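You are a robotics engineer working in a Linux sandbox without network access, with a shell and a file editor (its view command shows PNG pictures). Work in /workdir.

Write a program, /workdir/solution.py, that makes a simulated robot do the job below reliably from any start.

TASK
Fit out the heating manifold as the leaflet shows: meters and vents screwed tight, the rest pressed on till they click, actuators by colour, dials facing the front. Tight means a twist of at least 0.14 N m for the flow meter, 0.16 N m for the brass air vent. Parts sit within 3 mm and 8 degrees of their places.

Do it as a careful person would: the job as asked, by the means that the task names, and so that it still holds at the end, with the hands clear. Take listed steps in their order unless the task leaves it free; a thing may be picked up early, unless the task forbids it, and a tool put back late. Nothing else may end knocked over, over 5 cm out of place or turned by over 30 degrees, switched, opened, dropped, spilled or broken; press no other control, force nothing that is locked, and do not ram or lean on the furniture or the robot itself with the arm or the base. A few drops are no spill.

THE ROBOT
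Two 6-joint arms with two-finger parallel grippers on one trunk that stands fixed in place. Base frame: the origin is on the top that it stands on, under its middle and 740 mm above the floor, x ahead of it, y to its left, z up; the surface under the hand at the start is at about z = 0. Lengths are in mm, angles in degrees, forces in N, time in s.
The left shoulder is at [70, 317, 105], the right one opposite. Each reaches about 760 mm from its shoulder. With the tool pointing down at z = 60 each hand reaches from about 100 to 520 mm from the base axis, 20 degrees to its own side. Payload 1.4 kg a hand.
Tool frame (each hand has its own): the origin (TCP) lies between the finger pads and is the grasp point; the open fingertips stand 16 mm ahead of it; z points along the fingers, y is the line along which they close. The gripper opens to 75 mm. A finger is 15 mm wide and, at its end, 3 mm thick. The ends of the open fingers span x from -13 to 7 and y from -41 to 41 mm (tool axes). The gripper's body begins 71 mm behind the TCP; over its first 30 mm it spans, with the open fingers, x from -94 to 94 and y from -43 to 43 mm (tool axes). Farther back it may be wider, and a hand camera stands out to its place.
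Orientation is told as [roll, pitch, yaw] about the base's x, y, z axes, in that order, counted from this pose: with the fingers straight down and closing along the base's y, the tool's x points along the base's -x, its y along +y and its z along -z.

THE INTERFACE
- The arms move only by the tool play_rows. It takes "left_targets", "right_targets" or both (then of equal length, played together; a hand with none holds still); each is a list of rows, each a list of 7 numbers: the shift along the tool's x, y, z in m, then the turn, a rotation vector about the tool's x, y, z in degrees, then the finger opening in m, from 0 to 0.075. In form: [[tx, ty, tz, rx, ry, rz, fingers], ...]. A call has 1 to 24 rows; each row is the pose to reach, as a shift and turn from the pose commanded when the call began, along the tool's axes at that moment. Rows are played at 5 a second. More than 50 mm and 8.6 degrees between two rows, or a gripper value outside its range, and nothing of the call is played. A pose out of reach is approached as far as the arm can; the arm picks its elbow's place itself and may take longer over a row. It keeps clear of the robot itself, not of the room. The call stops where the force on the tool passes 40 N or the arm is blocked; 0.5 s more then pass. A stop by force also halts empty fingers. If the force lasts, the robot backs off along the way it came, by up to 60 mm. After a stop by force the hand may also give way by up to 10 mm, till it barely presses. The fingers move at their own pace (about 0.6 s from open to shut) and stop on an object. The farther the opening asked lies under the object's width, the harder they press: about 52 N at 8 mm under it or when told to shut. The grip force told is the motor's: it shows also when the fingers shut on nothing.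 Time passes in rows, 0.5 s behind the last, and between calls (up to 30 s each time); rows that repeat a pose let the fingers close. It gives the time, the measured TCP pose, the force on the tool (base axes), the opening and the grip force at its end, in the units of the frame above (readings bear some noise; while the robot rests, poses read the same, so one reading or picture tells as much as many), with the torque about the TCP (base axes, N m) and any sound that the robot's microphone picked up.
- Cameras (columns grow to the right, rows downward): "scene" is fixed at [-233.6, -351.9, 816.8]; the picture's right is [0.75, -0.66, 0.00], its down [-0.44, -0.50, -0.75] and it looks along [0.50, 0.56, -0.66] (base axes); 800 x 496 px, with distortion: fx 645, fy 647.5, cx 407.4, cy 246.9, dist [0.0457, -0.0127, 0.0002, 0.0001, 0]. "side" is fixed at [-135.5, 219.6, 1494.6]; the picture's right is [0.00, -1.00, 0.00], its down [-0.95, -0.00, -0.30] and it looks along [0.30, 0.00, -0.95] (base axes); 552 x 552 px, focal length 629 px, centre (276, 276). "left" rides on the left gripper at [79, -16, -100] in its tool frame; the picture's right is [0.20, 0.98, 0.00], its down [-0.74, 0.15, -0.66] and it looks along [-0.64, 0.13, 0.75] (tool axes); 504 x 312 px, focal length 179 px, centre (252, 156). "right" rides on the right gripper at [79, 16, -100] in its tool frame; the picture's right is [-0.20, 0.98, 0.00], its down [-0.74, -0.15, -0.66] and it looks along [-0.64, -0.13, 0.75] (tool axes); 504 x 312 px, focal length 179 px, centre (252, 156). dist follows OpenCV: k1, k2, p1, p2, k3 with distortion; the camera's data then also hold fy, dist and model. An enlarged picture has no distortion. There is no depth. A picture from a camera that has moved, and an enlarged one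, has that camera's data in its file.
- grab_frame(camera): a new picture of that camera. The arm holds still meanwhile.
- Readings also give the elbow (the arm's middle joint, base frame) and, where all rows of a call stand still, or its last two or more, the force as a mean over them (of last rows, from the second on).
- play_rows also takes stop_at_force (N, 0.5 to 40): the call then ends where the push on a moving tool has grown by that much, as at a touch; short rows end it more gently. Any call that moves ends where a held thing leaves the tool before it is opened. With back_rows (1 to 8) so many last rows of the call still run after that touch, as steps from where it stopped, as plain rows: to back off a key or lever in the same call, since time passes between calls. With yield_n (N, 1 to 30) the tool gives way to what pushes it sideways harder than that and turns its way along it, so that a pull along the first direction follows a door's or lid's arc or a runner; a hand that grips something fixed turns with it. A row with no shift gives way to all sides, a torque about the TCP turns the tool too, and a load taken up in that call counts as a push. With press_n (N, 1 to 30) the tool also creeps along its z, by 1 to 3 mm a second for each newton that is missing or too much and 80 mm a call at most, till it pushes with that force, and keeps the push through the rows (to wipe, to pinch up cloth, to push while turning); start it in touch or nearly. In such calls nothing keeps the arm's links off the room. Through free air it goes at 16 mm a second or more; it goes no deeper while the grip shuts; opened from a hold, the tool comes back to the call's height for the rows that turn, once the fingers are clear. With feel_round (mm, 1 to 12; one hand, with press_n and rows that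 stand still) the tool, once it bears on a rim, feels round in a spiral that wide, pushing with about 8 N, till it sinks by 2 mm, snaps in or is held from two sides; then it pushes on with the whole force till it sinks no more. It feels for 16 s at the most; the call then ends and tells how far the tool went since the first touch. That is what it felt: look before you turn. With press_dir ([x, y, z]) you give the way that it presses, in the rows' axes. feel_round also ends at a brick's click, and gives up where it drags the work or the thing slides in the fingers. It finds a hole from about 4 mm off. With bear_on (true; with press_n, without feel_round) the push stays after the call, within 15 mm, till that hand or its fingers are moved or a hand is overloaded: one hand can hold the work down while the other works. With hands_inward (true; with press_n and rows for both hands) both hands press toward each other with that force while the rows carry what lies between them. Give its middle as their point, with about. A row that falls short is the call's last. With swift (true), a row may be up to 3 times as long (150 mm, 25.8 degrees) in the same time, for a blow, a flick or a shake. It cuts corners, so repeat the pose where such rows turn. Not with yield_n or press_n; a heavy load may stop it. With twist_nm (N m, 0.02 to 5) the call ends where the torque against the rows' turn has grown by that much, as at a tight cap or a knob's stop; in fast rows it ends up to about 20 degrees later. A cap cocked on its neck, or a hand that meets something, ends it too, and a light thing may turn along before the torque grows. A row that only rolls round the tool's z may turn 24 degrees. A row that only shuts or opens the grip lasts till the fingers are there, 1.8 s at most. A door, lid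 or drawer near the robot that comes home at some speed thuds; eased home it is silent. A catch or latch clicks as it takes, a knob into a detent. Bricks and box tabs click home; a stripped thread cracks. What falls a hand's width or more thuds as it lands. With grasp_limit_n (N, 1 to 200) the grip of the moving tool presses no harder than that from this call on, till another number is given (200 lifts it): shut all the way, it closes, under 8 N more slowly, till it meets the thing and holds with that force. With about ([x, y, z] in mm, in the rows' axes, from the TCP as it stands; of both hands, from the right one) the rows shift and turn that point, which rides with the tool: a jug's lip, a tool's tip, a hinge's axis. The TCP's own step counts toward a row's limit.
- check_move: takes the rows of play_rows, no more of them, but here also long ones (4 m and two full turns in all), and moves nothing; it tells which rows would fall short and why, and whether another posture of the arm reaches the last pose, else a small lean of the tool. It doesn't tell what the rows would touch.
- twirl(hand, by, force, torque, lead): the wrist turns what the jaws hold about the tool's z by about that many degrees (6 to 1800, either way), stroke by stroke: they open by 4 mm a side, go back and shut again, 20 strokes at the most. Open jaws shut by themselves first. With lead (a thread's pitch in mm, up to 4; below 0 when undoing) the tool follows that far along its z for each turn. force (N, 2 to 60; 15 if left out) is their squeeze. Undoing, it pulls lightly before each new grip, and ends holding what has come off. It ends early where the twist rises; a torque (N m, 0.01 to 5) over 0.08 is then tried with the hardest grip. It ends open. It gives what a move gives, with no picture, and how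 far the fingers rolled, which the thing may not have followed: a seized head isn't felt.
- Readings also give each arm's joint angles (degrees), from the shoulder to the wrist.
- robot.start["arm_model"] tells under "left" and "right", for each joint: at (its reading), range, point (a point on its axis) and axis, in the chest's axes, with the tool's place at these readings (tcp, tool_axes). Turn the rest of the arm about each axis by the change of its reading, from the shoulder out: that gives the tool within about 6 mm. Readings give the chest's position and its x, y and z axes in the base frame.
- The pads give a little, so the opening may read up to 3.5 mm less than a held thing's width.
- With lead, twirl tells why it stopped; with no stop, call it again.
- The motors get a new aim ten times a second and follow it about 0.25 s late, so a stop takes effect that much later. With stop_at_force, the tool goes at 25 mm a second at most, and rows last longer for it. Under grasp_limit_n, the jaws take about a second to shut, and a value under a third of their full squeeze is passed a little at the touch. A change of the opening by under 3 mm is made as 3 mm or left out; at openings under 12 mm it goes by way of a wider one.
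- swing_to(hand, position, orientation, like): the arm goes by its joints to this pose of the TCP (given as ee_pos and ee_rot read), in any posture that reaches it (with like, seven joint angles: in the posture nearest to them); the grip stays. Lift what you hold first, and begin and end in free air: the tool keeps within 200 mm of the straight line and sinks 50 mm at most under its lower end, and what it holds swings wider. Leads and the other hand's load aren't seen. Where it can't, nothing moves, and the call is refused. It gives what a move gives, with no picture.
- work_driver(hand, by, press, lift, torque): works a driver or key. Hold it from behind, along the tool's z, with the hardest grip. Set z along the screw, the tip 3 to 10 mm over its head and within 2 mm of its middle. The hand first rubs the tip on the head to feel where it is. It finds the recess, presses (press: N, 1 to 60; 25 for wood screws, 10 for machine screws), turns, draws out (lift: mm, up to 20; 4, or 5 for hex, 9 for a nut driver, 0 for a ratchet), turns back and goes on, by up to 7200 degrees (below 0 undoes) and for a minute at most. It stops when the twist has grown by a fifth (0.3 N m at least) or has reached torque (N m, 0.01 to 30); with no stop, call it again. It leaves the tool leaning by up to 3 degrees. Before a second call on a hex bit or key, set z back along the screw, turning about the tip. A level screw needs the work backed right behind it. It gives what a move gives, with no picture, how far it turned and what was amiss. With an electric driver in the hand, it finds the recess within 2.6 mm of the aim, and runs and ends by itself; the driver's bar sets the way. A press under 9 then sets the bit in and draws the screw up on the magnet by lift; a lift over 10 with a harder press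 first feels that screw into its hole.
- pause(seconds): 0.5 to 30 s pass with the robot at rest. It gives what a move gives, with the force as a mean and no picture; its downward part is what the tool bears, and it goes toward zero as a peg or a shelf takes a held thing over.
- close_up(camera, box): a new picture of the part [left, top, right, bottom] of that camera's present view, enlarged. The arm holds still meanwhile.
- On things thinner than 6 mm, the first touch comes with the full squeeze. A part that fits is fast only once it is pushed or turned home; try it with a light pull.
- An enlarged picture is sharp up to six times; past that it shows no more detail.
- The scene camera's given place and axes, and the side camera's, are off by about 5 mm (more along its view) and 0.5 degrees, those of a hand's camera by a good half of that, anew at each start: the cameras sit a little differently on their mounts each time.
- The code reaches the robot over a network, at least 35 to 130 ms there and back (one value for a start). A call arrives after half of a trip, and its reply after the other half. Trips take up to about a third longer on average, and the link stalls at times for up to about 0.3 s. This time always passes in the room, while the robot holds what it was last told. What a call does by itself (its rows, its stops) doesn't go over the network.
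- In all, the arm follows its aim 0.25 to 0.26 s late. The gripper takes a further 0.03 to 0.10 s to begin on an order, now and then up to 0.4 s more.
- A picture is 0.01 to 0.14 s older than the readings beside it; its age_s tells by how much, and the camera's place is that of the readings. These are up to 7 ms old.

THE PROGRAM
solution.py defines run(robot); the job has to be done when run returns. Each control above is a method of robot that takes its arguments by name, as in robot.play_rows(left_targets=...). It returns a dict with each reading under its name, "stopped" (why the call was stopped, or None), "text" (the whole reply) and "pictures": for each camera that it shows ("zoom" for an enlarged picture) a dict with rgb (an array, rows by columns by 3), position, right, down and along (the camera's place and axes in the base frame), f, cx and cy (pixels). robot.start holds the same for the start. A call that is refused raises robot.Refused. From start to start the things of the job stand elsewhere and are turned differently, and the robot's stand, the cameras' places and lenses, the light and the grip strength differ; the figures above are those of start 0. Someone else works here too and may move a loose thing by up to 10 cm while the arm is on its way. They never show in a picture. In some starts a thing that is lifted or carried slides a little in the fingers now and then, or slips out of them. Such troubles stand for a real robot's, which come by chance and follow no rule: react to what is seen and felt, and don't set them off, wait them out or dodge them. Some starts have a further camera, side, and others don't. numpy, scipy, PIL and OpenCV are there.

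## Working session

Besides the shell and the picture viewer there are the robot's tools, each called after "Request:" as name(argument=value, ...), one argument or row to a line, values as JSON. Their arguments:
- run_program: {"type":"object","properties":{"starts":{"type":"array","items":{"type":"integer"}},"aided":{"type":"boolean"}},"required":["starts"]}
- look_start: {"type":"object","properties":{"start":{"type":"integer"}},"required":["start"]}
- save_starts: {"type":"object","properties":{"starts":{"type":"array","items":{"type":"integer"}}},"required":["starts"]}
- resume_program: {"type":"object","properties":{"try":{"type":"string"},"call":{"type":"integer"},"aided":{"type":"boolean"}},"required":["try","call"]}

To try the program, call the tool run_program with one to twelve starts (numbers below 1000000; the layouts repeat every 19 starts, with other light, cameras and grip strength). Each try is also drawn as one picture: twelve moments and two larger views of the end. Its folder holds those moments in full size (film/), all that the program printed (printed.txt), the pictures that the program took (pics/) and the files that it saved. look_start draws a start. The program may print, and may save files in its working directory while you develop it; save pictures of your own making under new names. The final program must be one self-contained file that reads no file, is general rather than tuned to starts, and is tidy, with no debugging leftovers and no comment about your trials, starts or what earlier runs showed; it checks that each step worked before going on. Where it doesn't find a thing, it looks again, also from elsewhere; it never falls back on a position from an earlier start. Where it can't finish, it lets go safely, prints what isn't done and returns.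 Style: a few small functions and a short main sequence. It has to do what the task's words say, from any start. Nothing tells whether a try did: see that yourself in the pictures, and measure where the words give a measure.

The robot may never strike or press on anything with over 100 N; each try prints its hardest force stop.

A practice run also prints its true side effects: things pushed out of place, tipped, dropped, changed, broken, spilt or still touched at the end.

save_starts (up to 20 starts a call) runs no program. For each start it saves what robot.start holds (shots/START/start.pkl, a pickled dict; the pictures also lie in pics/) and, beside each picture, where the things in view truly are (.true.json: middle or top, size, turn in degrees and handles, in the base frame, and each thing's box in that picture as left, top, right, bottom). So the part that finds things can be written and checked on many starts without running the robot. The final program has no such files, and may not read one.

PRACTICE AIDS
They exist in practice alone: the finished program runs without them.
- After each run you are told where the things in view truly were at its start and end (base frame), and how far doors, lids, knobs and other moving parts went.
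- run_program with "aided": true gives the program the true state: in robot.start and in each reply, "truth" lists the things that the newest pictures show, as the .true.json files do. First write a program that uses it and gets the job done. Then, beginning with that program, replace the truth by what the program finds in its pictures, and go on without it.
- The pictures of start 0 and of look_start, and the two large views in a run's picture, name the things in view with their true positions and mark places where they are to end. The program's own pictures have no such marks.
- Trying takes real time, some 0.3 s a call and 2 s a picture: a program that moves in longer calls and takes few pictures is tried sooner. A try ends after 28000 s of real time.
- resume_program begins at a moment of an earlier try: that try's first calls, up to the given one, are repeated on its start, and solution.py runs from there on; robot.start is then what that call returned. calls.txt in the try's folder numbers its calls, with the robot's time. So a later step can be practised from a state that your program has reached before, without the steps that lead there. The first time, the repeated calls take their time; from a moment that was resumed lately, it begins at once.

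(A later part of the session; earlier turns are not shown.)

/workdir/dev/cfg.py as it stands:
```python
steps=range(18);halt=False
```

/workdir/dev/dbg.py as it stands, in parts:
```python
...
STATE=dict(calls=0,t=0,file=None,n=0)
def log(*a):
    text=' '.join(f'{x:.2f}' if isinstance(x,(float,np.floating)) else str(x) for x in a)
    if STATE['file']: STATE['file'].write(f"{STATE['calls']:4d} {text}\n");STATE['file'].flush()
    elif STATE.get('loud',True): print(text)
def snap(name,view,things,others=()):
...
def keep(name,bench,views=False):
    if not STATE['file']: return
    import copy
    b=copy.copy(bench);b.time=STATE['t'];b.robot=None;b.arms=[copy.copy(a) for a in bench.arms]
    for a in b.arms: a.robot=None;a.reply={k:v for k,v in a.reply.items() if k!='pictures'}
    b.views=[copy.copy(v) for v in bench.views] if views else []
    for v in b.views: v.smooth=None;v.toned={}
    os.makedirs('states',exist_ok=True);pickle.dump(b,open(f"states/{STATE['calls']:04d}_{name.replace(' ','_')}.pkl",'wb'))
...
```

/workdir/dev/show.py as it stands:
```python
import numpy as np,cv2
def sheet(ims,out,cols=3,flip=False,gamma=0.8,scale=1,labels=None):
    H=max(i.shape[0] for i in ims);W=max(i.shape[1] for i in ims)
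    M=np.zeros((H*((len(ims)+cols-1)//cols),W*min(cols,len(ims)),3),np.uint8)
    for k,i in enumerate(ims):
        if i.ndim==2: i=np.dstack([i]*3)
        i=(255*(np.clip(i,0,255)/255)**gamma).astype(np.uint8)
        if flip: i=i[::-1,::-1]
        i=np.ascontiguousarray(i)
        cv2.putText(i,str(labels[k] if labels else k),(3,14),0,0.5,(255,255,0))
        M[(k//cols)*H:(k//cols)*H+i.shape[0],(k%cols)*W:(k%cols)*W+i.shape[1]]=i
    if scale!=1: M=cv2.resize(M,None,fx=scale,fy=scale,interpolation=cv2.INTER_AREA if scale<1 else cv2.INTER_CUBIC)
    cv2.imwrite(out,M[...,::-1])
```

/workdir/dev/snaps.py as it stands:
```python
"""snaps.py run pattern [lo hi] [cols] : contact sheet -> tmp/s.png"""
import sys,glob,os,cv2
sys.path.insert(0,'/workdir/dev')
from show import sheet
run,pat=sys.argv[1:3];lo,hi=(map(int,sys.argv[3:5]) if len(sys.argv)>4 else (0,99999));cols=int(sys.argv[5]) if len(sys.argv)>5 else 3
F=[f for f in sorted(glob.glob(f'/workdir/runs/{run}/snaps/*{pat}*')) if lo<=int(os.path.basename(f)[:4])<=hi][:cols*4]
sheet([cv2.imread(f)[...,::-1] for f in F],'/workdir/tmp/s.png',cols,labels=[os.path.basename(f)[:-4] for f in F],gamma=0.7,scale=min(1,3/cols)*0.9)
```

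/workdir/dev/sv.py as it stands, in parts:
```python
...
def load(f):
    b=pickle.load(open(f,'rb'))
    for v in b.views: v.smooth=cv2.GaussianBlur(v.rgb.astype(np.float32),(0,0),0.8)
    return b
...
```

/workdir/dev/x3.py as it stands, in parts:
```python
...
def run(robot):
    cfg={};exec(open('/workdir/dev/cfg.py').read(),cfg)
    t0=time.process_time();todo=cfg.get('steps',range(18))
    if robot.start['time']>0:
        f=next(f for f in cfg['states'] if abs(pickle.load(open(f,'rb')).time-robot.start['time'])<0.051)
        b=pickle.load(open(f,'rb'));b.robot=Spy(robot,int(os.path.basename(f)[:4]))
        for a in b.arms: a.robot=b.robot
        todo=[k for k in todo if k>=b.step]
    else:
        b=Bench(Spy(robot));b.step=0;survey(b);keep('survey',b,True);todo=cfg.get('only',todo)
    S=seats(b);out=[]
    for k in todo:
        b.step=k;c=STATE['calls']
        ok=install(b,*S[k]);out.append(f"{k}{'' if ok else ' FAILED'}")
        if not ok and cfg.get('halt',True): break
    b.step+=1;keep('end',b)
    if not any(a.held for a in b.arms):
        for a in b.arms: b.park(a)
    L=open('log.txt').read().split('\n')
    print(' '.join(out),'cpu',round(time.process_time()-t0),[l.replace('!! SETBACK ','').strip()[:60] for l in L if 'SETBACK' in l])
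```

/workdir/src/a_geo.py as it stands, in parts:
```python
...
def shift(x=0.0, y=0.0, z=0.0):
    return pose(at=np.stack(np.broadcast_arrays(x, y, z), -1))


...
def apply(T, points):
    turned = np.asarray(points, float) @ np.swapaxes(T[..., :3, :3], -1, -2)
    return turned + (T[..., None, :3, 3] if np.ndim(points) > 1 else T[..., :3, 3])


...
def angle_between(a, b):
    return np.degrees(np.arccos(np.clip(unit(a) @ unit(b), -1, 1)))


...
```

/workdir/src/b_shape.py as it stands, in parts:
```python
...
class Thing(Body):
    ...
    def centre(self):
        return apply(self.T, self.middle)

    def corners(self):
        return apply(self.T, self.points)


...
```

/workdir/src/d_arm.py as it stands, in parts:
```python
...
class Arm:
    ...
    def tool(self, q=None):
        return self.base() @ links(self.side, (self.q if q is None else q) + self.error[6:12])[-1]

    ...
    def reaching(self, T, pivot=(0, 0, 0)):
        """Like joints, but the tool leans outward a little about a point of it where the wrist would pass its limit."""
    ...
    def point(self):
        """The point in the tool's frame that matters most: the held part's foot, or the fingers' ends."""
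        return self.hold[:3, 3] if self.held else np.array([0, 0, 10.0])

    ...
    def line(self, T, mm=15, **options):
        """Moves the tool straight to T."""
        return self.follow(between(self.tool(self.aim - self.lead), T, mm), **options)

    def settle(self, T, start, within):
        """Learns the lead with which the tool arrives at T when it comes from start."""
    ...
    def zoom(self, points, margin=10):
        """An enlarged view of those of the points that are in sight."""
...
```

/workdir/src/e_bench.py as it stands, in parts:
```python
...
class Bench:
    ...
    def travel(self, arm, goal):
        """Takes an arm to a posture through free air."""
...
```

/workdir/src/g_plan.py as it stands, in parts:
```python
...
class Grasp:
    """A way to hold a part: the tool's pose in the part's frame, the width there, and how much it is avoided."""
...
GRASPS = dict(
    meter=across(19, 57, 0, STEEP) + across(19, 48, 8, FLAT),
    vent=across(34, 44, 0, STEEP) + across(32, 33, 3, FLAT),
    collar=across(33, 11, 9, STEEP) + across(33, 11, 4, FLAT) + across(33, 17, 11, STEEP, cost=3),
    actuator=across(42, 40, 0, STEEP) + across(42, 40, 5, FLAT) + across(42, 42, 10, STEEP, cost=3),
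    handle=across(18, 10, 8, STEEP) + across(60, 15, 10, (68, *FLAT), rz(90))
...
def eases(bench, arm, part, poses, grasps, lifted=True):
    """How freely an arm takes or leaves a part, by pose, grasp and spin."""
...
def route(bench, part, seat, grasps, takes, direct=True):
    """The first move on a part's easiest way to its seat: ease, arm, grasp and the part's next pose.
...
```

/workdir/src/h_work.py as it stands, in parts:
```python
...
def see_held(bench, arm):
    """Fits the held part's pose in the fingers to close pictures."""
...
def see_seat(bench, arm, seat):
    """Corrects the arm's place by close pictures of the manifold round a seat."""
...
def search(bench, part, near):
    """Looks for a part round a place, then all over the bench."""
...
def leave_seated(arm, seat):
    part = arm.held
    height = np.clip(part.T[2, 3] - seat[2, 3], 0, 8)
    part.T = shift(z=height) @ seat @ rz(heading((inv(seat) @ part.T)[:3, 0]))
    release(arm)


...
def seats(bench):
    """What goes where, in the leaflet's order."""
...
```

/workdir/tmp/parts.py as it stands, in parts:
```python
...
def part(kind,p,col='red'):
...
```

View /workdir/tmp/s.png

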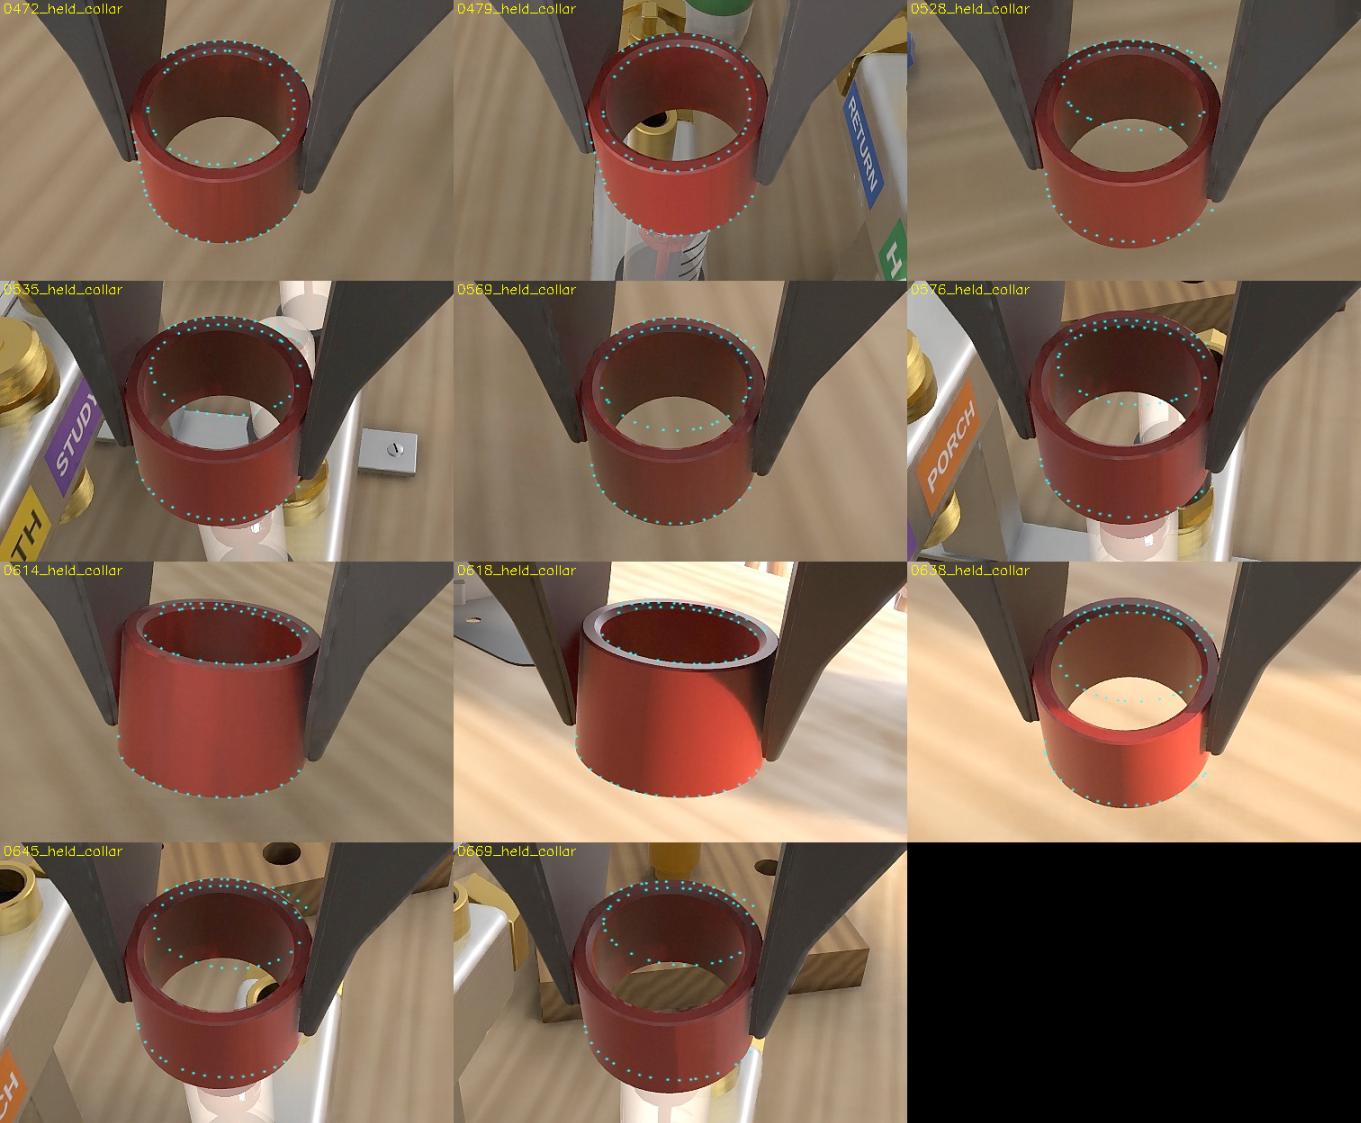

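```bash
cd /workdir; python dev/snaps.py 038_start5 "" 1283 1360; awk '($1>=470 && $1<=480)||($1>=600 && $1<=660)||($1>=915 && $1<=1000)' runs/038_start2/log.txt | grep -v  -e "  back" -e "stroke [0-9]* False" -e "  push [0-9]" | cut -c1-210; awk '($1>=1298 && $1<=1342)' runs/038_start5/log.txt | cut -c1-150
```

```text
 472   seat 0.87 [0.4 0.1 0.2]
 473   check collar 0.56 [ -0.3  -0.3   0.1  -0.2  -0.5 164.6]
 473 == collar
 473  pick collar [118.8 727.1  10.6] 8.42 left 0
 477   inspect collar 0.00 -0.96 [-7.2  2.2  0.1] [-0.  -0.  -0.3]
 477 !! SETBACK the collar is not where it was
 604   inspect collar 0.81 0.68 [-3.  -0.9 -1. ] [-0.1  0.  -0. ]
 606   ! play_rows left hand out of reach, approached as far as the arm can: row 3 (row 3: the arm would meet the robot's body; short by 3.0 mm and 0.0 degrees)
 607 !! SETBACK a pose is out of reach
 608  pick collar [175.1 271.2   9.8] 5.56 left 2
 612   inspect collar 0.79 0.72 [-0.2  0.   0.2] [-0.1  0.   0.4]
 614   ! play_rows left hand out of reach, approached as far as the arm can: row 5 (row 5: the arm would meet the robot's body; short by 4.0 mm and 0.0 degrees)
 614 !! refused swing_to it found no way there; nothing moved
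 614 !! SETBACK it found no way there; nothing moved
 615  pick collar [175.  271.3  10. ] 5.19 left 2
 619   inspect collar 0.78 0.70 [ 0.2  0.2 -0.1] [-0.  -0.   0.4]
 621    miss [-0.  -2.1 -5.7]
 623    miss [-0.5 -1.1 -0.9]
 625    miss [-0.1 -0.2 -2.5]
 626   ! play_rows left hand out of reach, approached as far as the arm can: row 1 (row 1: the arm would meet the robot's body; short by 3.0 mm and 0.0 degrees)
 626 !! refused swing_to it found no way there; nothing moved
 626 !! SETBACK it found no way there; nothing moved
 627  pick collar [175.1 271.5   9.9] 5.17 left 2
 631   inspect collar 0.82 0.61 [ 0.3  0.1 -0.7] [-0.  -0.   1.3]
 633    miss [ -3.7 -10.1 -36. ]
 633 !! SETBACK the hand is held up
 634  pick collar [175.4 271.6   9.2] 5.76 left 4
 638   inspect collar 0.79 0.55 [-0.  -0.8  0.7] [-0.   0.  -0.8]
 640    miss [ -2.6 -11.2 -34.5]
 640 !! SETBACK the hand is held up
 641  pick collar [175.4 270.8   9.9] 5.14 left 2
 645   inspect collar 0.75 0.58 [-0.6  0.2 -0.6] [0. 0. 1.]
 647    miss [ -4.7  -8.7 -36.4]
 647 !! SETBACK the hand is held up
 648  pick collar [174.8 270.9   9.4] 6.25 left 4
 652   inspect collar 0.83 0.58 [ 0.8 -0.1  0.6] [-0.   0.   0.4]
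 654    miss [ -1.8 -10.8 -35.1]
 654 !! SETBACK the hand is held up
 655 == vent
 655  pick vent [ 348.3 -126.2   51.5] 11.29 left 2
 657   ! play_rows left hand out of reach, approached as far as the arm can: row 16 (row 16: joint 4 at its end (1 is at the shoulder); short by 15.0 mm and 6.0 degrees)
 658 !! SETBACK a pose is out of reach
 658  pick vent [ 348.3 -126.2   51.5] 11.29 left 2
 916    miss [0.3 0.1 1.1]
 917    at [-0.2 -0.9  0.2  0.4 -1.2  0.2]
 918   grip 40.60 for 42 51.60
 921   held 0.66 [-0.6  0.8  2.1 -0.1  2.6 -0.1] coarse 0.00 2.00 4.00
 921  deliver 10.53 [383.8 315.5 128.8]
 921 !! SETBACK there is no free way
 921  deliver 10.53 [383.8 315.5 128.8]
 925    miss [ 2.9 -2.8  2.9]
 927   seat 0.91 [-1.9 -1.2  1.3]
 929   held 0.69 [ 0.3 -0.2 -0.7  0.1 -0.7  0.1] coarse 0.00 0.00 0.00
 931    miss [-0.9 -0.7  1.3]
 933    miss [0.7 0.6 1.1]
 935    miss [-0.1  0.4 -2.3]
 937    miss [0.6 0.4 1.1]
 939    miss [-0.1 -0.2 -2.8]
 940   lowered [0.1 0.2 0.4] tilt 0.58 [0.9, 1.5, 3.6]
 947   seat 0.93 [-0.5  0.8  1.2]
 949    miss [ 1.8  1.2 -4. ]
 951    miss [ 0.2 -1.   1.3]
 952    at [ 0.1  1.5  0.3 -0.3 -0.2 -0.1]
 953   grip 40.80 for 42 51.70
 957   ! play_rows heard: snap
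 962   seat 0.93 [-0.2  1.  -0.1]
 963   check green actuator 0.94 [-0.5 -0.3  1.4  0.2  0.  44.9]
 963 == yellow actuator
 963  pick yellow actuator [406.5 796.3  21.4] 7.44 left 11
 967   inspect yellow actuator 0.77 0.61 [-0.6 -0.5  5.5] [0.1 0.  0.1]
 969    miss [-2.1  3.1 -5.3]
 971    miss [ 1.2 -0.2 -0.4]
 973    miss [1.4 0.3 1.2]
 975    miss [-2.4 -2.9 -1.2]
 977    miss [3.6 3.1 9.9]
 978    at [-5.6 -2.3 -3.   0.1 -0.9 -0.4]
 979   grip 41.00 for 42 51.50
 982   held 0.39 [ 5.3  0.8 -5.3  0.4 -6.1  0.5] coarse 4.00 -6.00 -8.00
 982  deliver 7.92 [ 195.7 -134.2   21. ]
 983   ! play_rows stopped in row 4 (left hand): the held thing left the tool; the commanded pose is now the measured one
 984 !! SETBACK stopped in row 4 (left hand): the held thing left the tool; the commanded pose is now the measured one
1000     yellow actuator [382. 746.  45.] 0.82 0.62 793
1000     yellow actuator [345.  95.  45.] 0.00 0.00 0
1000     yellow actuator [385. 752.  30.] 0.00 0.00 0
1000     yellow actuator [345.  56.  30.] 0.00 0.00 0
1000     yellow actuator [391. 755.  15.] 0.00 0.00 0
1000   found yellow actuator [394. 754.  27.] 651.14
1000  pick yellow actuator [394.1 753.7  26.9] 10.01 left 5
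1298   seat 0.93 [-0.7  1.6  0.5]
1300   held 0.59 [-0.1  0.   0.1 -0.1 -0.1 -0.1] coarse 0.00 0.00 0.00
1302    miss [ 0.1 -0.6  1.7]
1304    miss [-0.3 -0.8  1. ]
1306    miss [-0.1 -0.2 -1.2]
1307   lowered [ 9.9 -2.5 21.4] tilt 4.60 [-1.0, -0.9, 4.9]
1309   turn dial 148.50 -111.37 372.18
1313   seat 0.91 [ 0.1 -1.   0.2]
1315    miss [ 1.3  1.1 -8.4]
1317    miss [-1.4 -0.8  5.2]
1319    miss [-0.2 -0.2  1.3]
1320    at [ 1.7  0.1  0.3 -0.3  0.2  0.5]
1321   grip 13.50 for 14 53.90
1323   turned [-1.5  3.3  5.4  1.1 -0.3 37.2]
1325   turn dial 37.22 -9.31 385.67
1330   seat 0.81 [0.  1.2 1. ]
1332    miss [  2.6   8.  -10.7]
1334    miss [ 0.1  6.4 -9.4]
1336    miss [-1.5  5.1 -8.7]
1338    miss [-3.6  3.9 -7.9]
1340    miss [-4.7  2.4 -7.5]
1341    at [ 13.4  -9.9 -23.7   6.3   3.5   2.1]
1342   ! play_rows heard: thud
1342   grip 0.00 for 14 36.80
1342 !! SETBACK the fingers missed the dial
```

View /workdir/tmp/s.png

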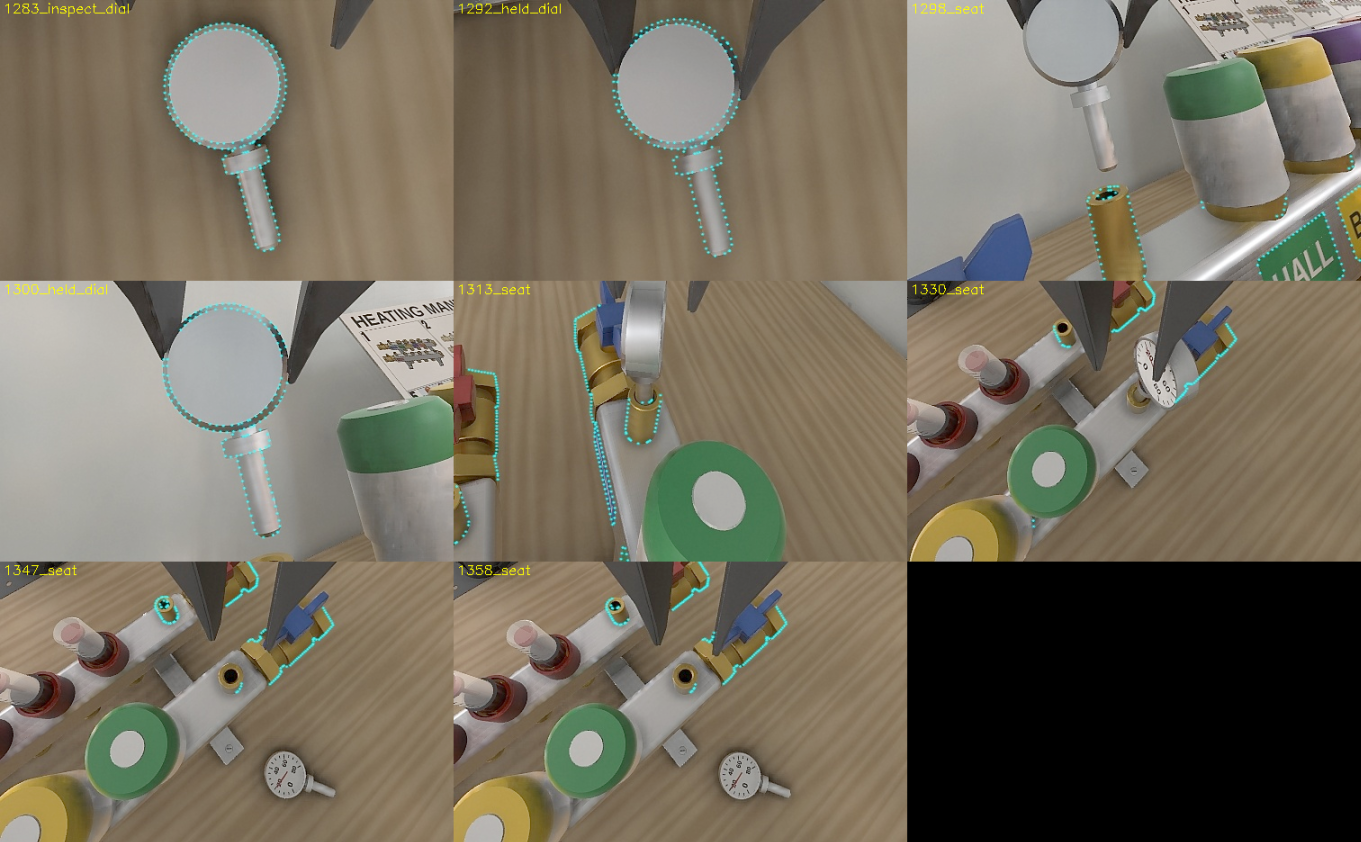

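```bash
cd /workdir; awk '($1>=1225 && $1<=1382)' runs/038_start2/log.txt | grep -v  -e "  back" -e " miss" -e "  push [0-9]" | cut -c1-170 | uniq | head -90; awk '($1>=477 && $1<=500)' runs/038_start2/log.txt | grep -e found -e pick
```

```text
1230   lowered [1.5 1.8 2.5] tilt 1.33 [-1.6, -0.3, 3.8]
1237   seat 0.88 [-1.   0.4  1.7]
1242    at [ 0.2 -0.5  2.7 -0.5  0.2  0. ]
1243   grip 17.50 for 18 52.10
1247   ! play_rows heard: snap
1252   seat 0.89 [-0.3 -0.5  0.6]
1253   check blue handle 0.63 [-0.   0.2 -0.   0.3 -0.   0.5]
1253 == red handle
1253  pick red handle [532.1 650.6   9. ] 7.45 left 12
1257   inspect red handle 0.60 0.66 [0.8 6.8 1.8] [-0.   0.   1.2]
1268    at [-1.1 -1.3 -2.   0.  -0.3 -0.7]
1269   grip 58.60 for 60 52.00
1272   held 0.38 [ 4.9  0.6 -3.5 -0.  15.6  0.3] coarse 6.00 -4.00 16.00
1272  deliver -103.39 [241.1 667.5   9. ]
1272 !! SETBACK a pose is out of reach
1272  deliver -103.39 [241.1 667.5   9. ]
1272 !! SETBACK a pose is out of reach
1272  deliver -103.39 [241.1 667.5   9. ]
1272 !! SETBACK a pose is out of reach
1272  deliver -103.39 [241.1 667.5   9. ]
1272 !! SETBACK a pose is out of reach
1272  deliver -103.39 [241.1 667.5   9. ]
1272 !! SETBACK a pose is out of reach
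1272  deliver -103.39 [241.1 667.5   9. ]
1272 !! SETBACK a pose is out of reach
1272  deliver -103.39 [241.1 667.5   9. ]
1272 !! SETBACK a pose is out of reach
1272 == dial
1272  deliver -105.39 [383.7 377.3 124.7]
1274   ! play_rows stopped in row 6 (left hand): the held thing left the tool; the commanded pose is now the measured one
1275 !! SETBACK stopped in row 6 (left hand): the held thing left the tool; the commanded pose is now the measured one
1301     dial [521. 222.  15.] 0.80 0.84 501
1301     dial [343. 542.  15.] 0.64 0.68 324
1301     dial [313. 743.  15.] 0.63 0.65 214
1301     dial [330. 899.  15.] 0.00 0.00 0
1301     dial [ 375. -103.   60.] 0.00 0.00 0
1301     dial [347. 497.  60.] 0.55 0.58 215
1301     dial [414. -42.  60.] 0.00 0.00 0
1301     dial [322. 677.  60.] 0.68 0.61 206
1301   found dial [523. 238.   7.] 401.42
1301  pick dial [522.8 237.9   7.4] 9.52 left 8
1305   inspect dial 0.90 0.81 [-1.7  1.1  3.8] [ 0.  -0.   0.1]
1310    at [-0.  -0.2  1.6  0.3 -0.3 -0.2]
1311   grip 38.40 for 40 51.80
1314   held 0.59 [ 1.8  0.4 -1.   0.1  0.7 -0. ] coarse 2.00 -2.00 0.00
1314  deliver 10.29 [383.7 377.3 124.7]
1320   seat 0.98 [-0.9  1.7  0.8]
1322   held 0.62 [-0.1  0.1  0.2  0.2  0.4  0.2] coarse 0.00 0.00 0.00
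1329   lowered [ 7.   0.1 21. ] tilt 4.51 [-3.6, -0.9, 5.9]
1331   turn dial 163.59 -129.51 373.73
1336   seat 0.74 [-0.7  0.8  1.1]
1341    at [ 1.2  0.7 -2.1 -0.2 -0.3 -0.3]
1342   grip 13.70 for 14 52.10
1344   turned [-1.7  2.   7.1  0.8 -0.3 34.6]
1346   turn dial 34.55 -5.76 386.31
1351   seat 0.95 [-1.2  1.1  1.7]
1362    at [  7.2   1.7 -25.6   3.9   2.3   0.8]
1363   grip 0.00 for 14 39.40
1364   turn dial 34.55 -5.76 385.42
1368   seat 0.98 [-0.9  0.8  1.8]
1379    at [  3.8   0.5 -27.4   4.6   1.5   0.4]
1380   grip 0.00 for 14 40.10
1381   turn dial 34.55 -5.76 385.38
 493   found collar [ 74. 677.  11.] 412.33
 493  pick collar [ 73.7 677.   11.2] 8.45 left 0
```

```bash
cd /workdir; python dev/snaps.py 038_start2 "" 1255 1352; python - <<'E'
import re
p='/workdir/dev/x3.py';s=open(p).read()
s=s.replace("    S=seats(b);out=[]\n","    S=seats(b);out=[]\n    if 'exp' in cfg:\n        cfg.update({k:v for k,v in globals().items() if k not in cfg});cfg['exp'](b,S);keep('end',b);return\n")
open(p,'w').write(s)
E
ls runs/038_start5/states | tail -25 | head -12
```

```text
1147_blue_handle.pkl
1162_blue_handle.pkl
1175_blue_handle.pkl
1198_red_handle.pkl
1211_red_handle.pkl
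1221_red_handle.pkl
1236_red_handle.pkl
1255_red_handle.pkl
1278_dial.pkl
1292_dial.pkl
1307_dial.pkl
1343_dial.pkl
```

View /workdir/tmp/s.png

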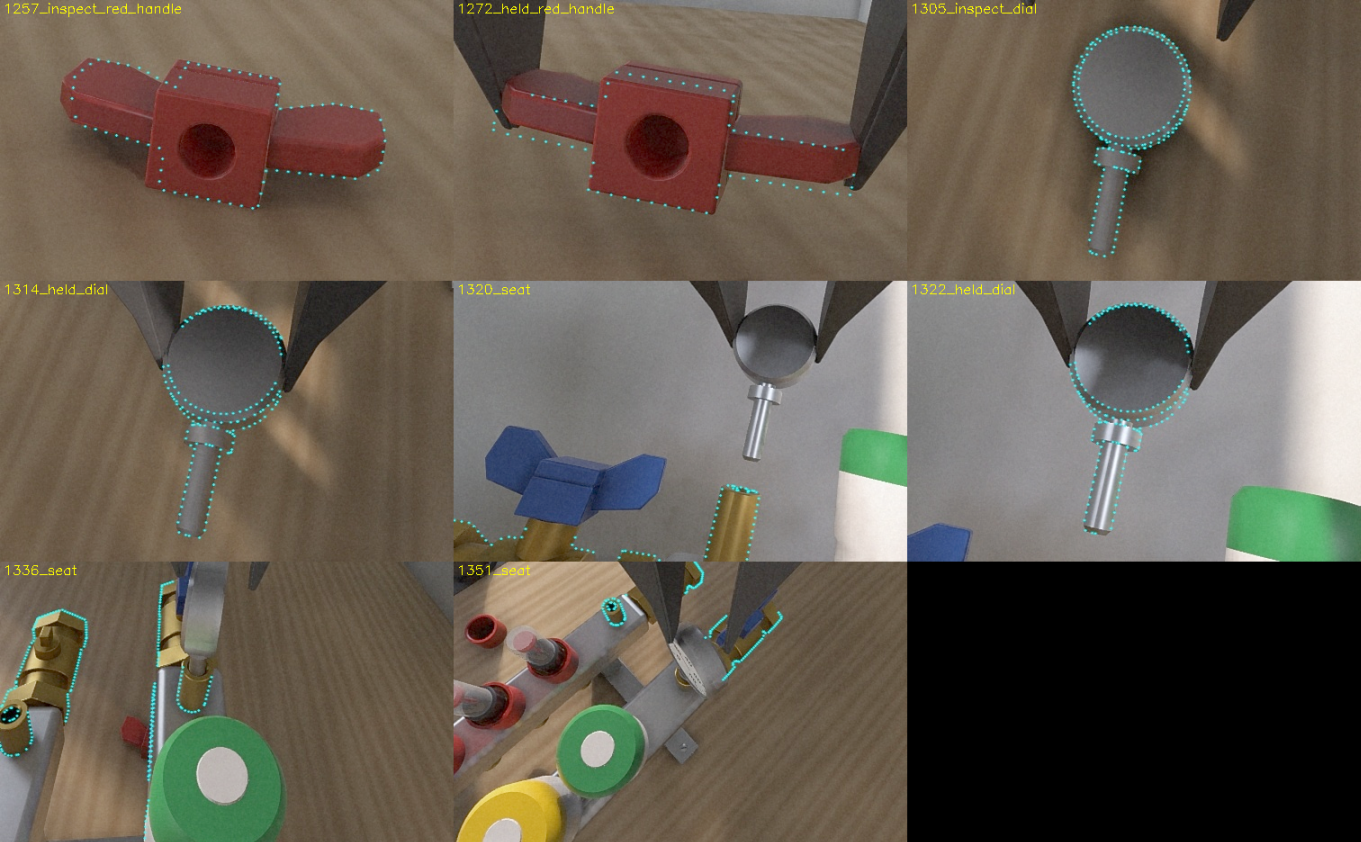

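```bash
cd /workdir; cat >> dev/dbg.py <<'E'
def truth(arm,part,tag='',point=None):
    """aided runs: zoom on a part and log where it truly is"""
    v=arm.zoom(part.corners() if point is None else point,25);snap('t '+tag,v,[part])
    word={'dial':'gauge|dial|thermo'}.get(part.kind,part.kind)
    import re
    T=[t for t in STATE.get('truth',[]) if re.search(word,t['name'])]
    log('  TRUTH',tag,[{k:x for k,x in t.items() if k in('middle','top','size','turned','turn','tilt')} for t in T] or [t['name'] for t in STATE.get('truth',[])],'mine',part.centre())
E
python - <<'E'
import json,glob
f=glob.glob('/workdir/shots/0/pics/*right.true.json')+glob.glob('/workdir/shots/0/pics/*side.true.json')
for g in f:
    d=json.load(open(g));print(type(d), [x for x in d if 'dial' in str(x) or 'gauge' in str(x)][:1] or d[:1])
E
cat > dev/cfg.py <<'E'
states=['/workdir/runs/038_start5/states/1292_dial.pkl']
def exp(b,S):
    from dbg import truth
    arm=b.arms[0];part=arm.held;seat0=S[16][1]
    takes = np.array([[20 if other is arm else -99] for other in b.arms])
    ease,_,_,seat=route(b,part,seat0,[Grasp(inv(arm.hold),arm.grasp.width)],takes)
    above=lambda h: shift(z=h)@seat@inv(arm.hold)
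    b.travel(arm, arm.reaching(above(49), arm.point()))
    arm.settle(above(34), above(46), 8);arm.lead=arm.aim-arm.q
    see_seat(b,arm,seat);see_held(b,arm)
    arm.settle(above(28),above(40),0.6);truth(arm,part,'above')
    lead=arm.lead.copy()
    for force in (2,4,6,8,10,13,16,20):
        h=part.T[2,3]-seat[2,3]
        heights = apply(arm.tool(arm.q + np.r_[np.eye(6), -np.eye(6)] / 2), arm.point())[:, 2]
        arm.lead=lead+np.degrees(np.degrees(heights[6:] - heights[:6]) * force / STIFFNESS)
        arm.line(above(h-4),4)
        log('push',force,(part.T-seat)[:3,3],angle_between(part.T[:3,2],UP),arm.reply['left_ft_force'],arm.reply['left_wrist_torque']);truth(arm,part,str(force))
    arm.lead=lead;arm.line(above(part.T[2,3]-seat[2,3]),4);truth(arm,part,'relax')
    leave_seated(arm,seat);truth(arm,part,'left')
E
```

```text
Traceback (most recent call last):
  File "<stdin>", line 4, in <module>
KeyError: slice(None, 1, None)
```

Request:
resume_program(
  try="038_start5",
  call=1292,
  aided=true,
)

```text
start 5: the program crashed; ended at 2234 s after 0 calls; force stops 0; side effects: mani dial0 is still touched; picture: runs/039_start5/film.png
truly, at the start (base frame, mm): flow meter middle [254.0, -88.0, 53.0], turned -65.0 degrees; flow meter middle [282.0, -147.0, 53.0], turned -65.0 degrees; flow meter middle [310.0, -207.0, 53.0], turned -65.0 degrees; flow meter middle [312.0, -60.0, 53.0], turned -65.0 degrees; red locking collar middle [436.0, 484.0, 11.0], turned 159.0 degrees; red locking collar middle [219.0, 259.0, 11.0], turned 87.0 degrees; red locking collar middle [148.0, 467.0, 11.0], turned -108.0 degrees; red locking collar middle [476.0, 690.0, 11.0], turned 46.0 degrees; brass air vent middle [340.0, -120.0, 52.0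], turned -65.0 degrees; brass air vent middle [368.0, -180.0, 52.0], turned -65.0 degrees; green actuator middle [328.0, 525.0, 26.0], turned -60.0 degrees; yellow actuator middle [291.0, 643.0, 26.0], turned -83.0 degrees; purple actuator middle [592.0, 446.0, 21.0], turned 61.0 degrees; orange actuator middle [378.0, 642.0, 26.0], turned -97.0 degrees; red valve handle middle [132.0, 641.0, 9.0], turned -160.0 degrees; blue valve handle middle [497.0, 552.0, 9.0], turned 116.0 degrees
truly, at the end (base frame, mm): flow meter middle [285.0, 310.0, 121.0], turned 40.0 degrees; flow meter middle [285.0, 260.0, 121.0], turned 52.0 degrees; flow meter middle [285.0, 210.0, 121.0], turned 50.0 degrees; flow meter middle [285.0, 160.0, 121.0], turned -7.0 degrees; red locking collar middle [285.0, 260.0, 95.0], turned 97.0 degrees; red locking collar middle [285.0, 210.0, 95.0], turned 114.0 degrees; red locking collar middle [285.0, 310.0, 95.0], turned -133.0 degrees; red locking collar middle [285.0, 160.0, 95.0], turned -61.0 degrees; brass air vent middle [375.0, 94.0, 160.0], turned 39.0 degrees; brass air vent middle [285.0, 94.0, 120.0], turned -20.0 degrees; green actuator middle [375.0, 310.0, 156.0], turned -136.0 degrees; yellow actuator middle [375.0, 260.0, 156.0], turned 112.0 degrees; purple actuator middle [375.0, 210.0, 156.0], turned 108.0 degrees; orange actuator middle [375.0, 160.0, 156.0], turned -162.0 degrees; red valve handle middle [285.0, 432.0, 104.0], turned 90.0 degrees; blue valve handle middle [375.0, 432.0, 144.0], turned 89.0 degrees
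Traceback (most recent call last):
  File "/workdir/dev/x3.py", line 11, in run
    f=next(f for f in cfg['states'] if abs(pickle.load(open(f,'rb')).time-robot.start['time'])<0.051)
StopIteration
```

```bash
cd /workdir; sed -n '1290,1295p' runs/038_start5/calls.txt | cut -c1-200; python - <<'E'
import sys;sys.path[:0]=['src','dev']
import pickle,json,glob
print(pickle.load(open('runs/038_start5/states/1292_dial.pkl','rb')).time)
for g in glob.glob('/workdir/shots/0/pics/*.true.json'):
    d=json.load(open(g));print(g,list(d)[:3])
    for k,v in d.items():
        if isinstance(v,list): print([x for x in v if 'dial' in str(x)][:1])
E
```

```text
1290 2233.7 s play_rows
1291 2233.7 s grab_frame
1292 2233.8 s close_up
1293 2239.4 s play_rows
1294 2241.8 s play_rows
1295 2242.7 s play_rows
2233.7
/workdir/shots/0/pics/000_side.true.json ['time_s', 'things']
[]
/workdir/shots/0/pics/000_scene.true.json ['time_s', 'things']
[]
/workdir/shots/0/pics/000_right.true.json ['time_s', 'things']
[]
/workdir/shots/0/pics/000_left.true.json ['time_s', 'things']
[]
```

```bash
cd /workdir; python - <<'E'
import json,glob
for g in sorted(glob.glob('/workdir/shots/*/pics/*.true.json')):
    L=[x for x in json.load(open(g))['things'] if not any(w in str(x) for w in ('actuator','collar','meter"','handle','vent','flow'))]
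    if L: print(g,L[0]);break
p='/workdir/dev/x3.py';s=open(p).read()
s=s.replace("<0.051","<0.35")
open(p,'w').write(s)
E
```

```text
/workdir/shots/13/pics/000_left.true.json {'name': 'dial thermometer', 'centre': [164.0, 107.0, 7.0], 'size': [40.0, 15.0, 71.0], 'yaw': 119.0, 'tilt': 91, 'foot_top_z': [0.0, 15.0]}
```

Request:
resume_program(
  try="038_start5",
  call=1292,
  aided=true,
)

```text
start 5: the program ran to its end; ended at 2277 s after 35 calls; force stops 0; side effects: none; picture: runs/040_start5/film.png
truly, at the start (base frame, mm): flow meter middle [254.0, -88.0, 53.0], turned -65.0 degrees; flow meter middle [282.0, -147.0, 53.0], turned -65.0 degrees; flow meter middle [310.0, -207.0, 53.0], turned -65.0 degrees; flow meter middle [312.0, -60.0, 53.0], turned -65.0 degrees; red locking collar middle [436.0, 484.0, 11.0], turned 159.0 degrees; red locking collar middle [219.0, 259.0, 11.0], turned 87.0 degrees; red locking collar middle [148.0, 467.0, 11.0], turned -108.0 degrees; red locking collar middle [476.0, 690.0, 11.0], turned 46.0 degrees; brass air vent middle [340.0, -120.0, 52.0], turned -65.0 degrees; brass air vent middle [368.0, -180.0, 52.0], turned -65.0 degrees; green actuator middle [328.0, 525.0, 26.0], turned -60.0 degrees; yellow actuator middle [291.0, 643.0, 26.0], turned -83.0 degrees; purple actuator middle [592.0, 446.0, 21.0], turned 61.0 degrees; orange actuator middle [378.0, 642.0, 26.0], turned -97.0 degrees; red valve handle middle [132.0, 641.0, 9.0], turned -160.0 degrees; blue valve handle middle [497.0, 552.0, 9.0], turned 116.0 degrees
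truly, at the end (base frame, mm): flow meter middle [285.0, 310.0, 121.0], turned 40.0 degrees; flow meter middle [285.0, 260.0, 121.0], turned 52.0 degrees; flow meter middle [285.0, 210.0, 121.0], turned 50.0 degrees; flow meter middle [285.0, 160.0, 121.0], turned -7.0 degrees; red locking collar middle [285.0, 260.0, 95.0], turned 97.0 degrees; red locking collar middle [285.0, 210.0, 95.0], turned 114.0 degrees; red locking collar middle [285.0, 310.0, 95.0], turned -133.0 degrees; red locking collar middle [285.0, 160.0, 95.0], turned -61.0 degrees; brass air vent middle [375.0, 94.0, 160.0], turned 39.0 degrees; brass air vent middle [285.0, 94.0, 120.0], turned -20.0 degrees; green actuator middle [375.0, 310.0, 156.0], turned -136.0 degrees; yellow actuator middle [375.0, 260.0, 156.0], turned 112.0 degrees; purple actuator middle [375.0, 210.0, 156.0], turned 108.0 degrees; orange actuator middle [375.0, 160.0, 156.0], turned -162.0 degrees; red valve handle middle [285.0, 432.0, 104.0], turned 90.0 degrees; blue valve handle middle [375.0, 432.0, 144.0], turned 89.0 degrees
```

```bash
cd /workdir; r=$(ls runs | tail -1); cat runs/$r/log.txt | cut -c1-200; python dev/snaps.py $r "_t_" 0 9999 4
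```

```text
1296    miss [1.9 1.5 1.7]
1298   seat 0.93 [-0.5  1.1  0.3]
1300   held 0.58 [-0.1 -0.   0.1 -0.2 -0.1  0. ] coarse 0.00 0.00 0.00
1302    miss [ 0.2 -0.8  0.2]
1304    miss [-0.3 -0.4  0.7]
1305   TRUTH above ['flow meter', 'flow meter', 'flow meter', 'flow meter', 'red locking collar', 'red locking collar', 'red locking collar', 'red locking collar', 'brass air vent', 'brass air vent', 
1306 push 2 [ 0.2 -1.  22. ] 0.07 [0.5, 0.3, 1.6] [-0.01, -0.03, -0.03]
1307   TRUTH 2 ['flow meter', 'flow meter', 'flow meter', 'flow meter', 'red locking collar', 'red locking collar', 'red locking collar', 'red locking collar', 'brass air vent', 'brass air vent', 'gre
1308 push 4 [-0.2  0.1 14.8] 0.28 [1.0, 1.2, 2.7] [-0.02, -0.06, -0.06]
1309   TRUTH 4 ['flow meter', 'flow meter', 'flow meter', 'flow meter', 'red locking collar', 'red locking collar', 'red locking collar', 'red locking collar', 'brass air vent', 'brass air vent', 'gre
1310 push 6 [-0.7  0.2  7.7] 0.32 [0.2, 0.5, 5.5] [-0.01, -0.05, -0.03]
1311   TRUTH 6 ['flow meter', 'flow meter', 'flow meter', 'flow meter', 'red locking collar', 'red locking collar', 'red locking collar', 'red locking collar', 'brass air vent', 'brass air vent', 'gre
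1312 push 8 [-1.2  0.5  4.5] 0.22 [-0.8, 1.1, 7.6] [0.0, -0.04, 0.02]
1313   TRUTH 8 ['flow meter', 'flow meter', 'flow meter', 'flow meter', 'red locking collar', 'red locking collar', 'red locking collar', 'red locking collar', 'brass air vent', 'brass air vent', 'gre
1314 push 10 [-1.8  1.3  0.8] 0.27 [-0.7, 0.0, 10.9] [-0.05, -0.02, 0.02]
1315   TRUTH 10 ['flow meter', 'flow meter', 'flow meter', 'flow meter', 'red locking collar', 'red locking collar', 'red locking collar', 'red locking collar', 'brass air vent', 'brass air vent', 'gr
1316 push 13 [-3.3  2.  -7.6] 0.76 [-2.2, -0.3, 14.4] [-0.04, -0.09, 0.0]
1317   TRUTH 13 ['flow meter', 'flow meter', 'flow meter', 'flow meter', 'red locking collar', 'red locking collar', 'red locking collar', 'red locking collar', 'brass air vent', 'brass air vent', 'gr
1318 push 16 [ -4.1   0.4 -11.5] 0.42 [-3.5, -0.4, 18.9] [-0.15, -0.02, -0.05]
1319   TRUTH 16 ['flow meter', 'flow meter', 'flow meter', 'flow meter', 'red locking collar', 'red locking collar', 'red locking collar', 'red locking collar', 'brass air vent', 'brass air vent', 'gr
1320 push 20 [ -4.9   1.1 -13.6] 0.24 [-3.9, -1.7, 22.0] [-0.19, -0.09, -0.01]
1321   TRUTH 20 ['flow meter', 'flow meter', 'flow meter', 'flow meter', 'red locking collar', 'red locking collar', 'red locking collar', 'red locking collar', 'brass air vent', 'brass air vent', 'gr
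1324   TRUTH relax ['flow meter', 'flow meter', 'flow meter', 'flow meter', 'red locking collar', 'red locking collar', 'red locking collar', 'red locking collar', 'brass air vent', 'brass air vent', 
1327   TRUTH left ['flow meter', 'flow meter', 'flow meter', 'flow meter', 'red locking collar', 'red locking collar', 'red locking collar', 'red locking collar', 'brass air vent', 'brass air vent', '
```

View /workdir/tmp/s.png

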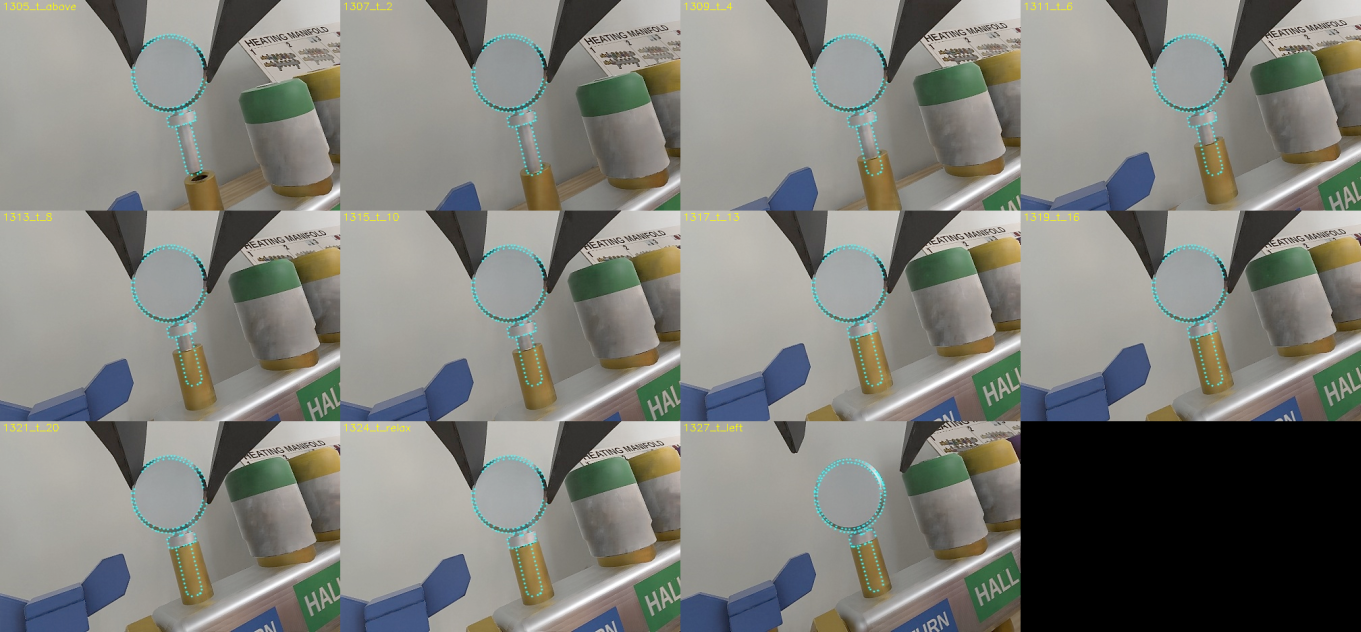

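```bash
cd /workdir; cat tmp/p2.py | head -30; cat > tmp/q1.py <<'E'
import sys;sys.path[:0]=['/workdir/src','/workdir/dev']
from h_work import *
import pickle
b=pickle.load(open('runs/038_start5/states/1307_dial.pkl','rb'));arm=b.arms[0];part=arm.held;arm.held=None
S=seats(b);G=[g for g in GRASPS['dial'] if g.steep]
for k in (16,17):
  seat=S[k][1]
  for a in b.arms:
    E=eases(b,a,part,seat@rz(np.arange(-180,181,15)),G,lifted=False)
    for g in range(len(G)):
        for s in range(2):
            if E[:,g,s].max()>0: print(k,a.name,g,s,' '.join(f'{max(e,-9):3.0f}' for e in E[:,g,s]))
  part.T=seat
E
python tmp/q1.py
```

```text
import sys;sys.path[:0]=['dev','tmp']
from p1 import *
def why(b,p,G=None,n=2):
    G=G or GRASPS[p.kind];R=[]
    for a in b.arms:
        T=(p.T@spins(p.kind)@np.array([t for t,_ in G])[:,None]);W=np.broadcast_to(np.array([w for _,w in G])[:,None],T.shape[:2])
        q0=a.joints(T);r0=reserve(q0)
        for g,s in zip(*np.nonzero((r0>-22)&(T[...,2,2]<-0.2))):
            ways=np.array([T[g,s],T[g,s]@shift(z=-22),T[g,s]@shift(z=-45),shift(z=22)@T[g,s],shift(z=45)@T[g,s]]);q=a.joints(ways);r=reserve(q)
            if r.min()==-99: continue
            B=a.balls(q,min(W[g,s]+14,75))
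            if clearance([b.table],B[:1])[0]<0: continue
            c=clearance(b.obstacles(a,p),B);sg=a.self_gaps(q,W[g,s]+14)
            R.append((min(r.min(),c.min(),sg.min()),a,g,s,r,c,sg,q[0],B,T[g,s]))
    for e,a,g,s,r,c,sg,q,B,T in sorted(R,key=lambda x:-x[0])[:n]:
        k=c.argmin();O=b.obstacles(a,p);o=O[np.argmin([clearance([t],B[k:k+1])[0] for t in O])];ib=clearance([o],B[k][:,None]).argmin()
        nm=getattr(o,'name',None) or next((n for n in('table','manifold','rack','leaflet') if getattr(b,n) is o),'wall/arm')
        print(f'   {a.name[0]} g{g} s{s} tilt {np.degrees(np.arccos(-T[2,2])):.0f} reach',r.round(),'gap',c.round(),nm,'ball',ib,apply(inv(T),B[0,ib,:3]).round(),'self',sg.min().round(),'q',q.round())
if __name__=='__main__':
  for s,name,at in [(0,'handle',(338,306)),(1,'handle',(251,71)),(3,'handle',(263,46)),(4,'handle',(201,83)),(5,'handle',(213,317)),(6,'handle',(-55,8)),(1,'actuator',(35,183)),(1,'actuator',(160,224)),(1,'actuator',(101,468)),(6,'actuator',(37,212)),(2,'actuator',(54,234)),(15,'actuator',(26,250)),
    (13,'collar',(128,203)),(14,'collar',(46,214)),(14,'collar',(-36,41)),(17,'collar',(-144,30)),(12,'collar',(-151,16)),(4,'collar',(-164,388)),(3,'dial',(-4,-189)),(3,'dial',(-129,-70)),(7,'dial',(165,-99)),(10,'dial',(156,-59)),(16,'dial',(-5,-210)),(18,'dial',(-70,-425))]:
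    b=fresh(s);p=min((p for p in b.parts if p.kind==name and p.T is not None),key=lambda p:norm(apply(inv(b.manifold.T),p.centre())[:2]-at))
    print(s,p.name,at,p.centre().round(),'zdir',p.T[:3,2].round(1));why(b,p,n=1)
16 left 0 0   3   2   1   1   0  -0  -1  -1  -1  -0   0   1   2   2   3   3  -9  -9  -9  -9  -9  -9  -9   3   3
16 left 0 1   2   2   3   3  -9  -9  -9  -9  -9  -9  -9   3   3   2   1   1   0  -0  -1  -1  -1  -0   0   1   2
16 left 1 0  -0   2   4   6   7   8   9   9   9   8   7   5   3   1  -1  -9  -9  -9  -9  -9  -9  -9  -9  -2  -0
16 left 1 1   3   1  -1  -9  -9  -9  -9  -9  -9  -9  -9  -2  -0   2   4   6   7   8   9   9   9   8   7   5   3
16 left 2 0   6   1  -9  -9  -9  -9  -9  -9  -9  -9  -9  -9  -9   2   7  10  -9  -9  -9  -9  -9  -9   2   3   6
16 left 2 1  -9   2   7  10  -9  -9  -9  -9  -9  -9   2   3   6   1  -9  -9  -9  -9  -9  -9  -9  -9  -9  -9  -9
16 left 3 0  -9   1   6  10  10  10  11  11  11  10  10   9   5   0  -9  -9  -9  -9  -9  -9  -9  -9  -9  -9  -9
16 left 3 1   5   0  -9  -9  -9  -9  -9  -9  -9  -9  -9  -9  -9   1   6  10  10  10  11  11  11  10  10   9   5
17 left 0 0  10   7  -1  -1   4  -9   7  10  10  10  10  10  10  10  10  10  -9  -9  -9  -9  -9  -9  -9   7  10
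17 left 0 1  10  10  10  10  -9  -9  -9  -9  -9  -9  -9   7  10   7  -1  -1   4  -9   7  10  10  10  10  10  10
17 left 1 0   9  10   9  10  11   8  11  11  11  11  11  11  10  10  10   6  -9  -9  -9  -9  -9  -9  -9   3   9
17 left 1 1  10  10  10   6  -9  -9  -9  -9  -9  -9  -9   3   9  10   9  10  11   8  11  11  11  11  11  11  10
17 left 2 0   4  -9  -9  -9  -9  -9   1   0   1   2   3   5   8  10  10  10   6  -9  -9  -9  -9  -9  -9  -9   4
17 left 2 1   8  10  10  10   6  -9  -9  -9  -9  -9  -9  -9   4  -9  -9  -9  -9  -9   1   0   1   2   3   5   8
17 left 3 0   6  10  10  11  11  11  11  11  11  11  11  11  10  10   8  -0  -9  -9  -9  -9  -9  -9  -9  -9   6
17 left 3 1  10  10   8  -0  -9  -9  -9  -9  -9  -9  -9  -9   6  10  10  11  11  11  11  11  11  11  11  11  10
```

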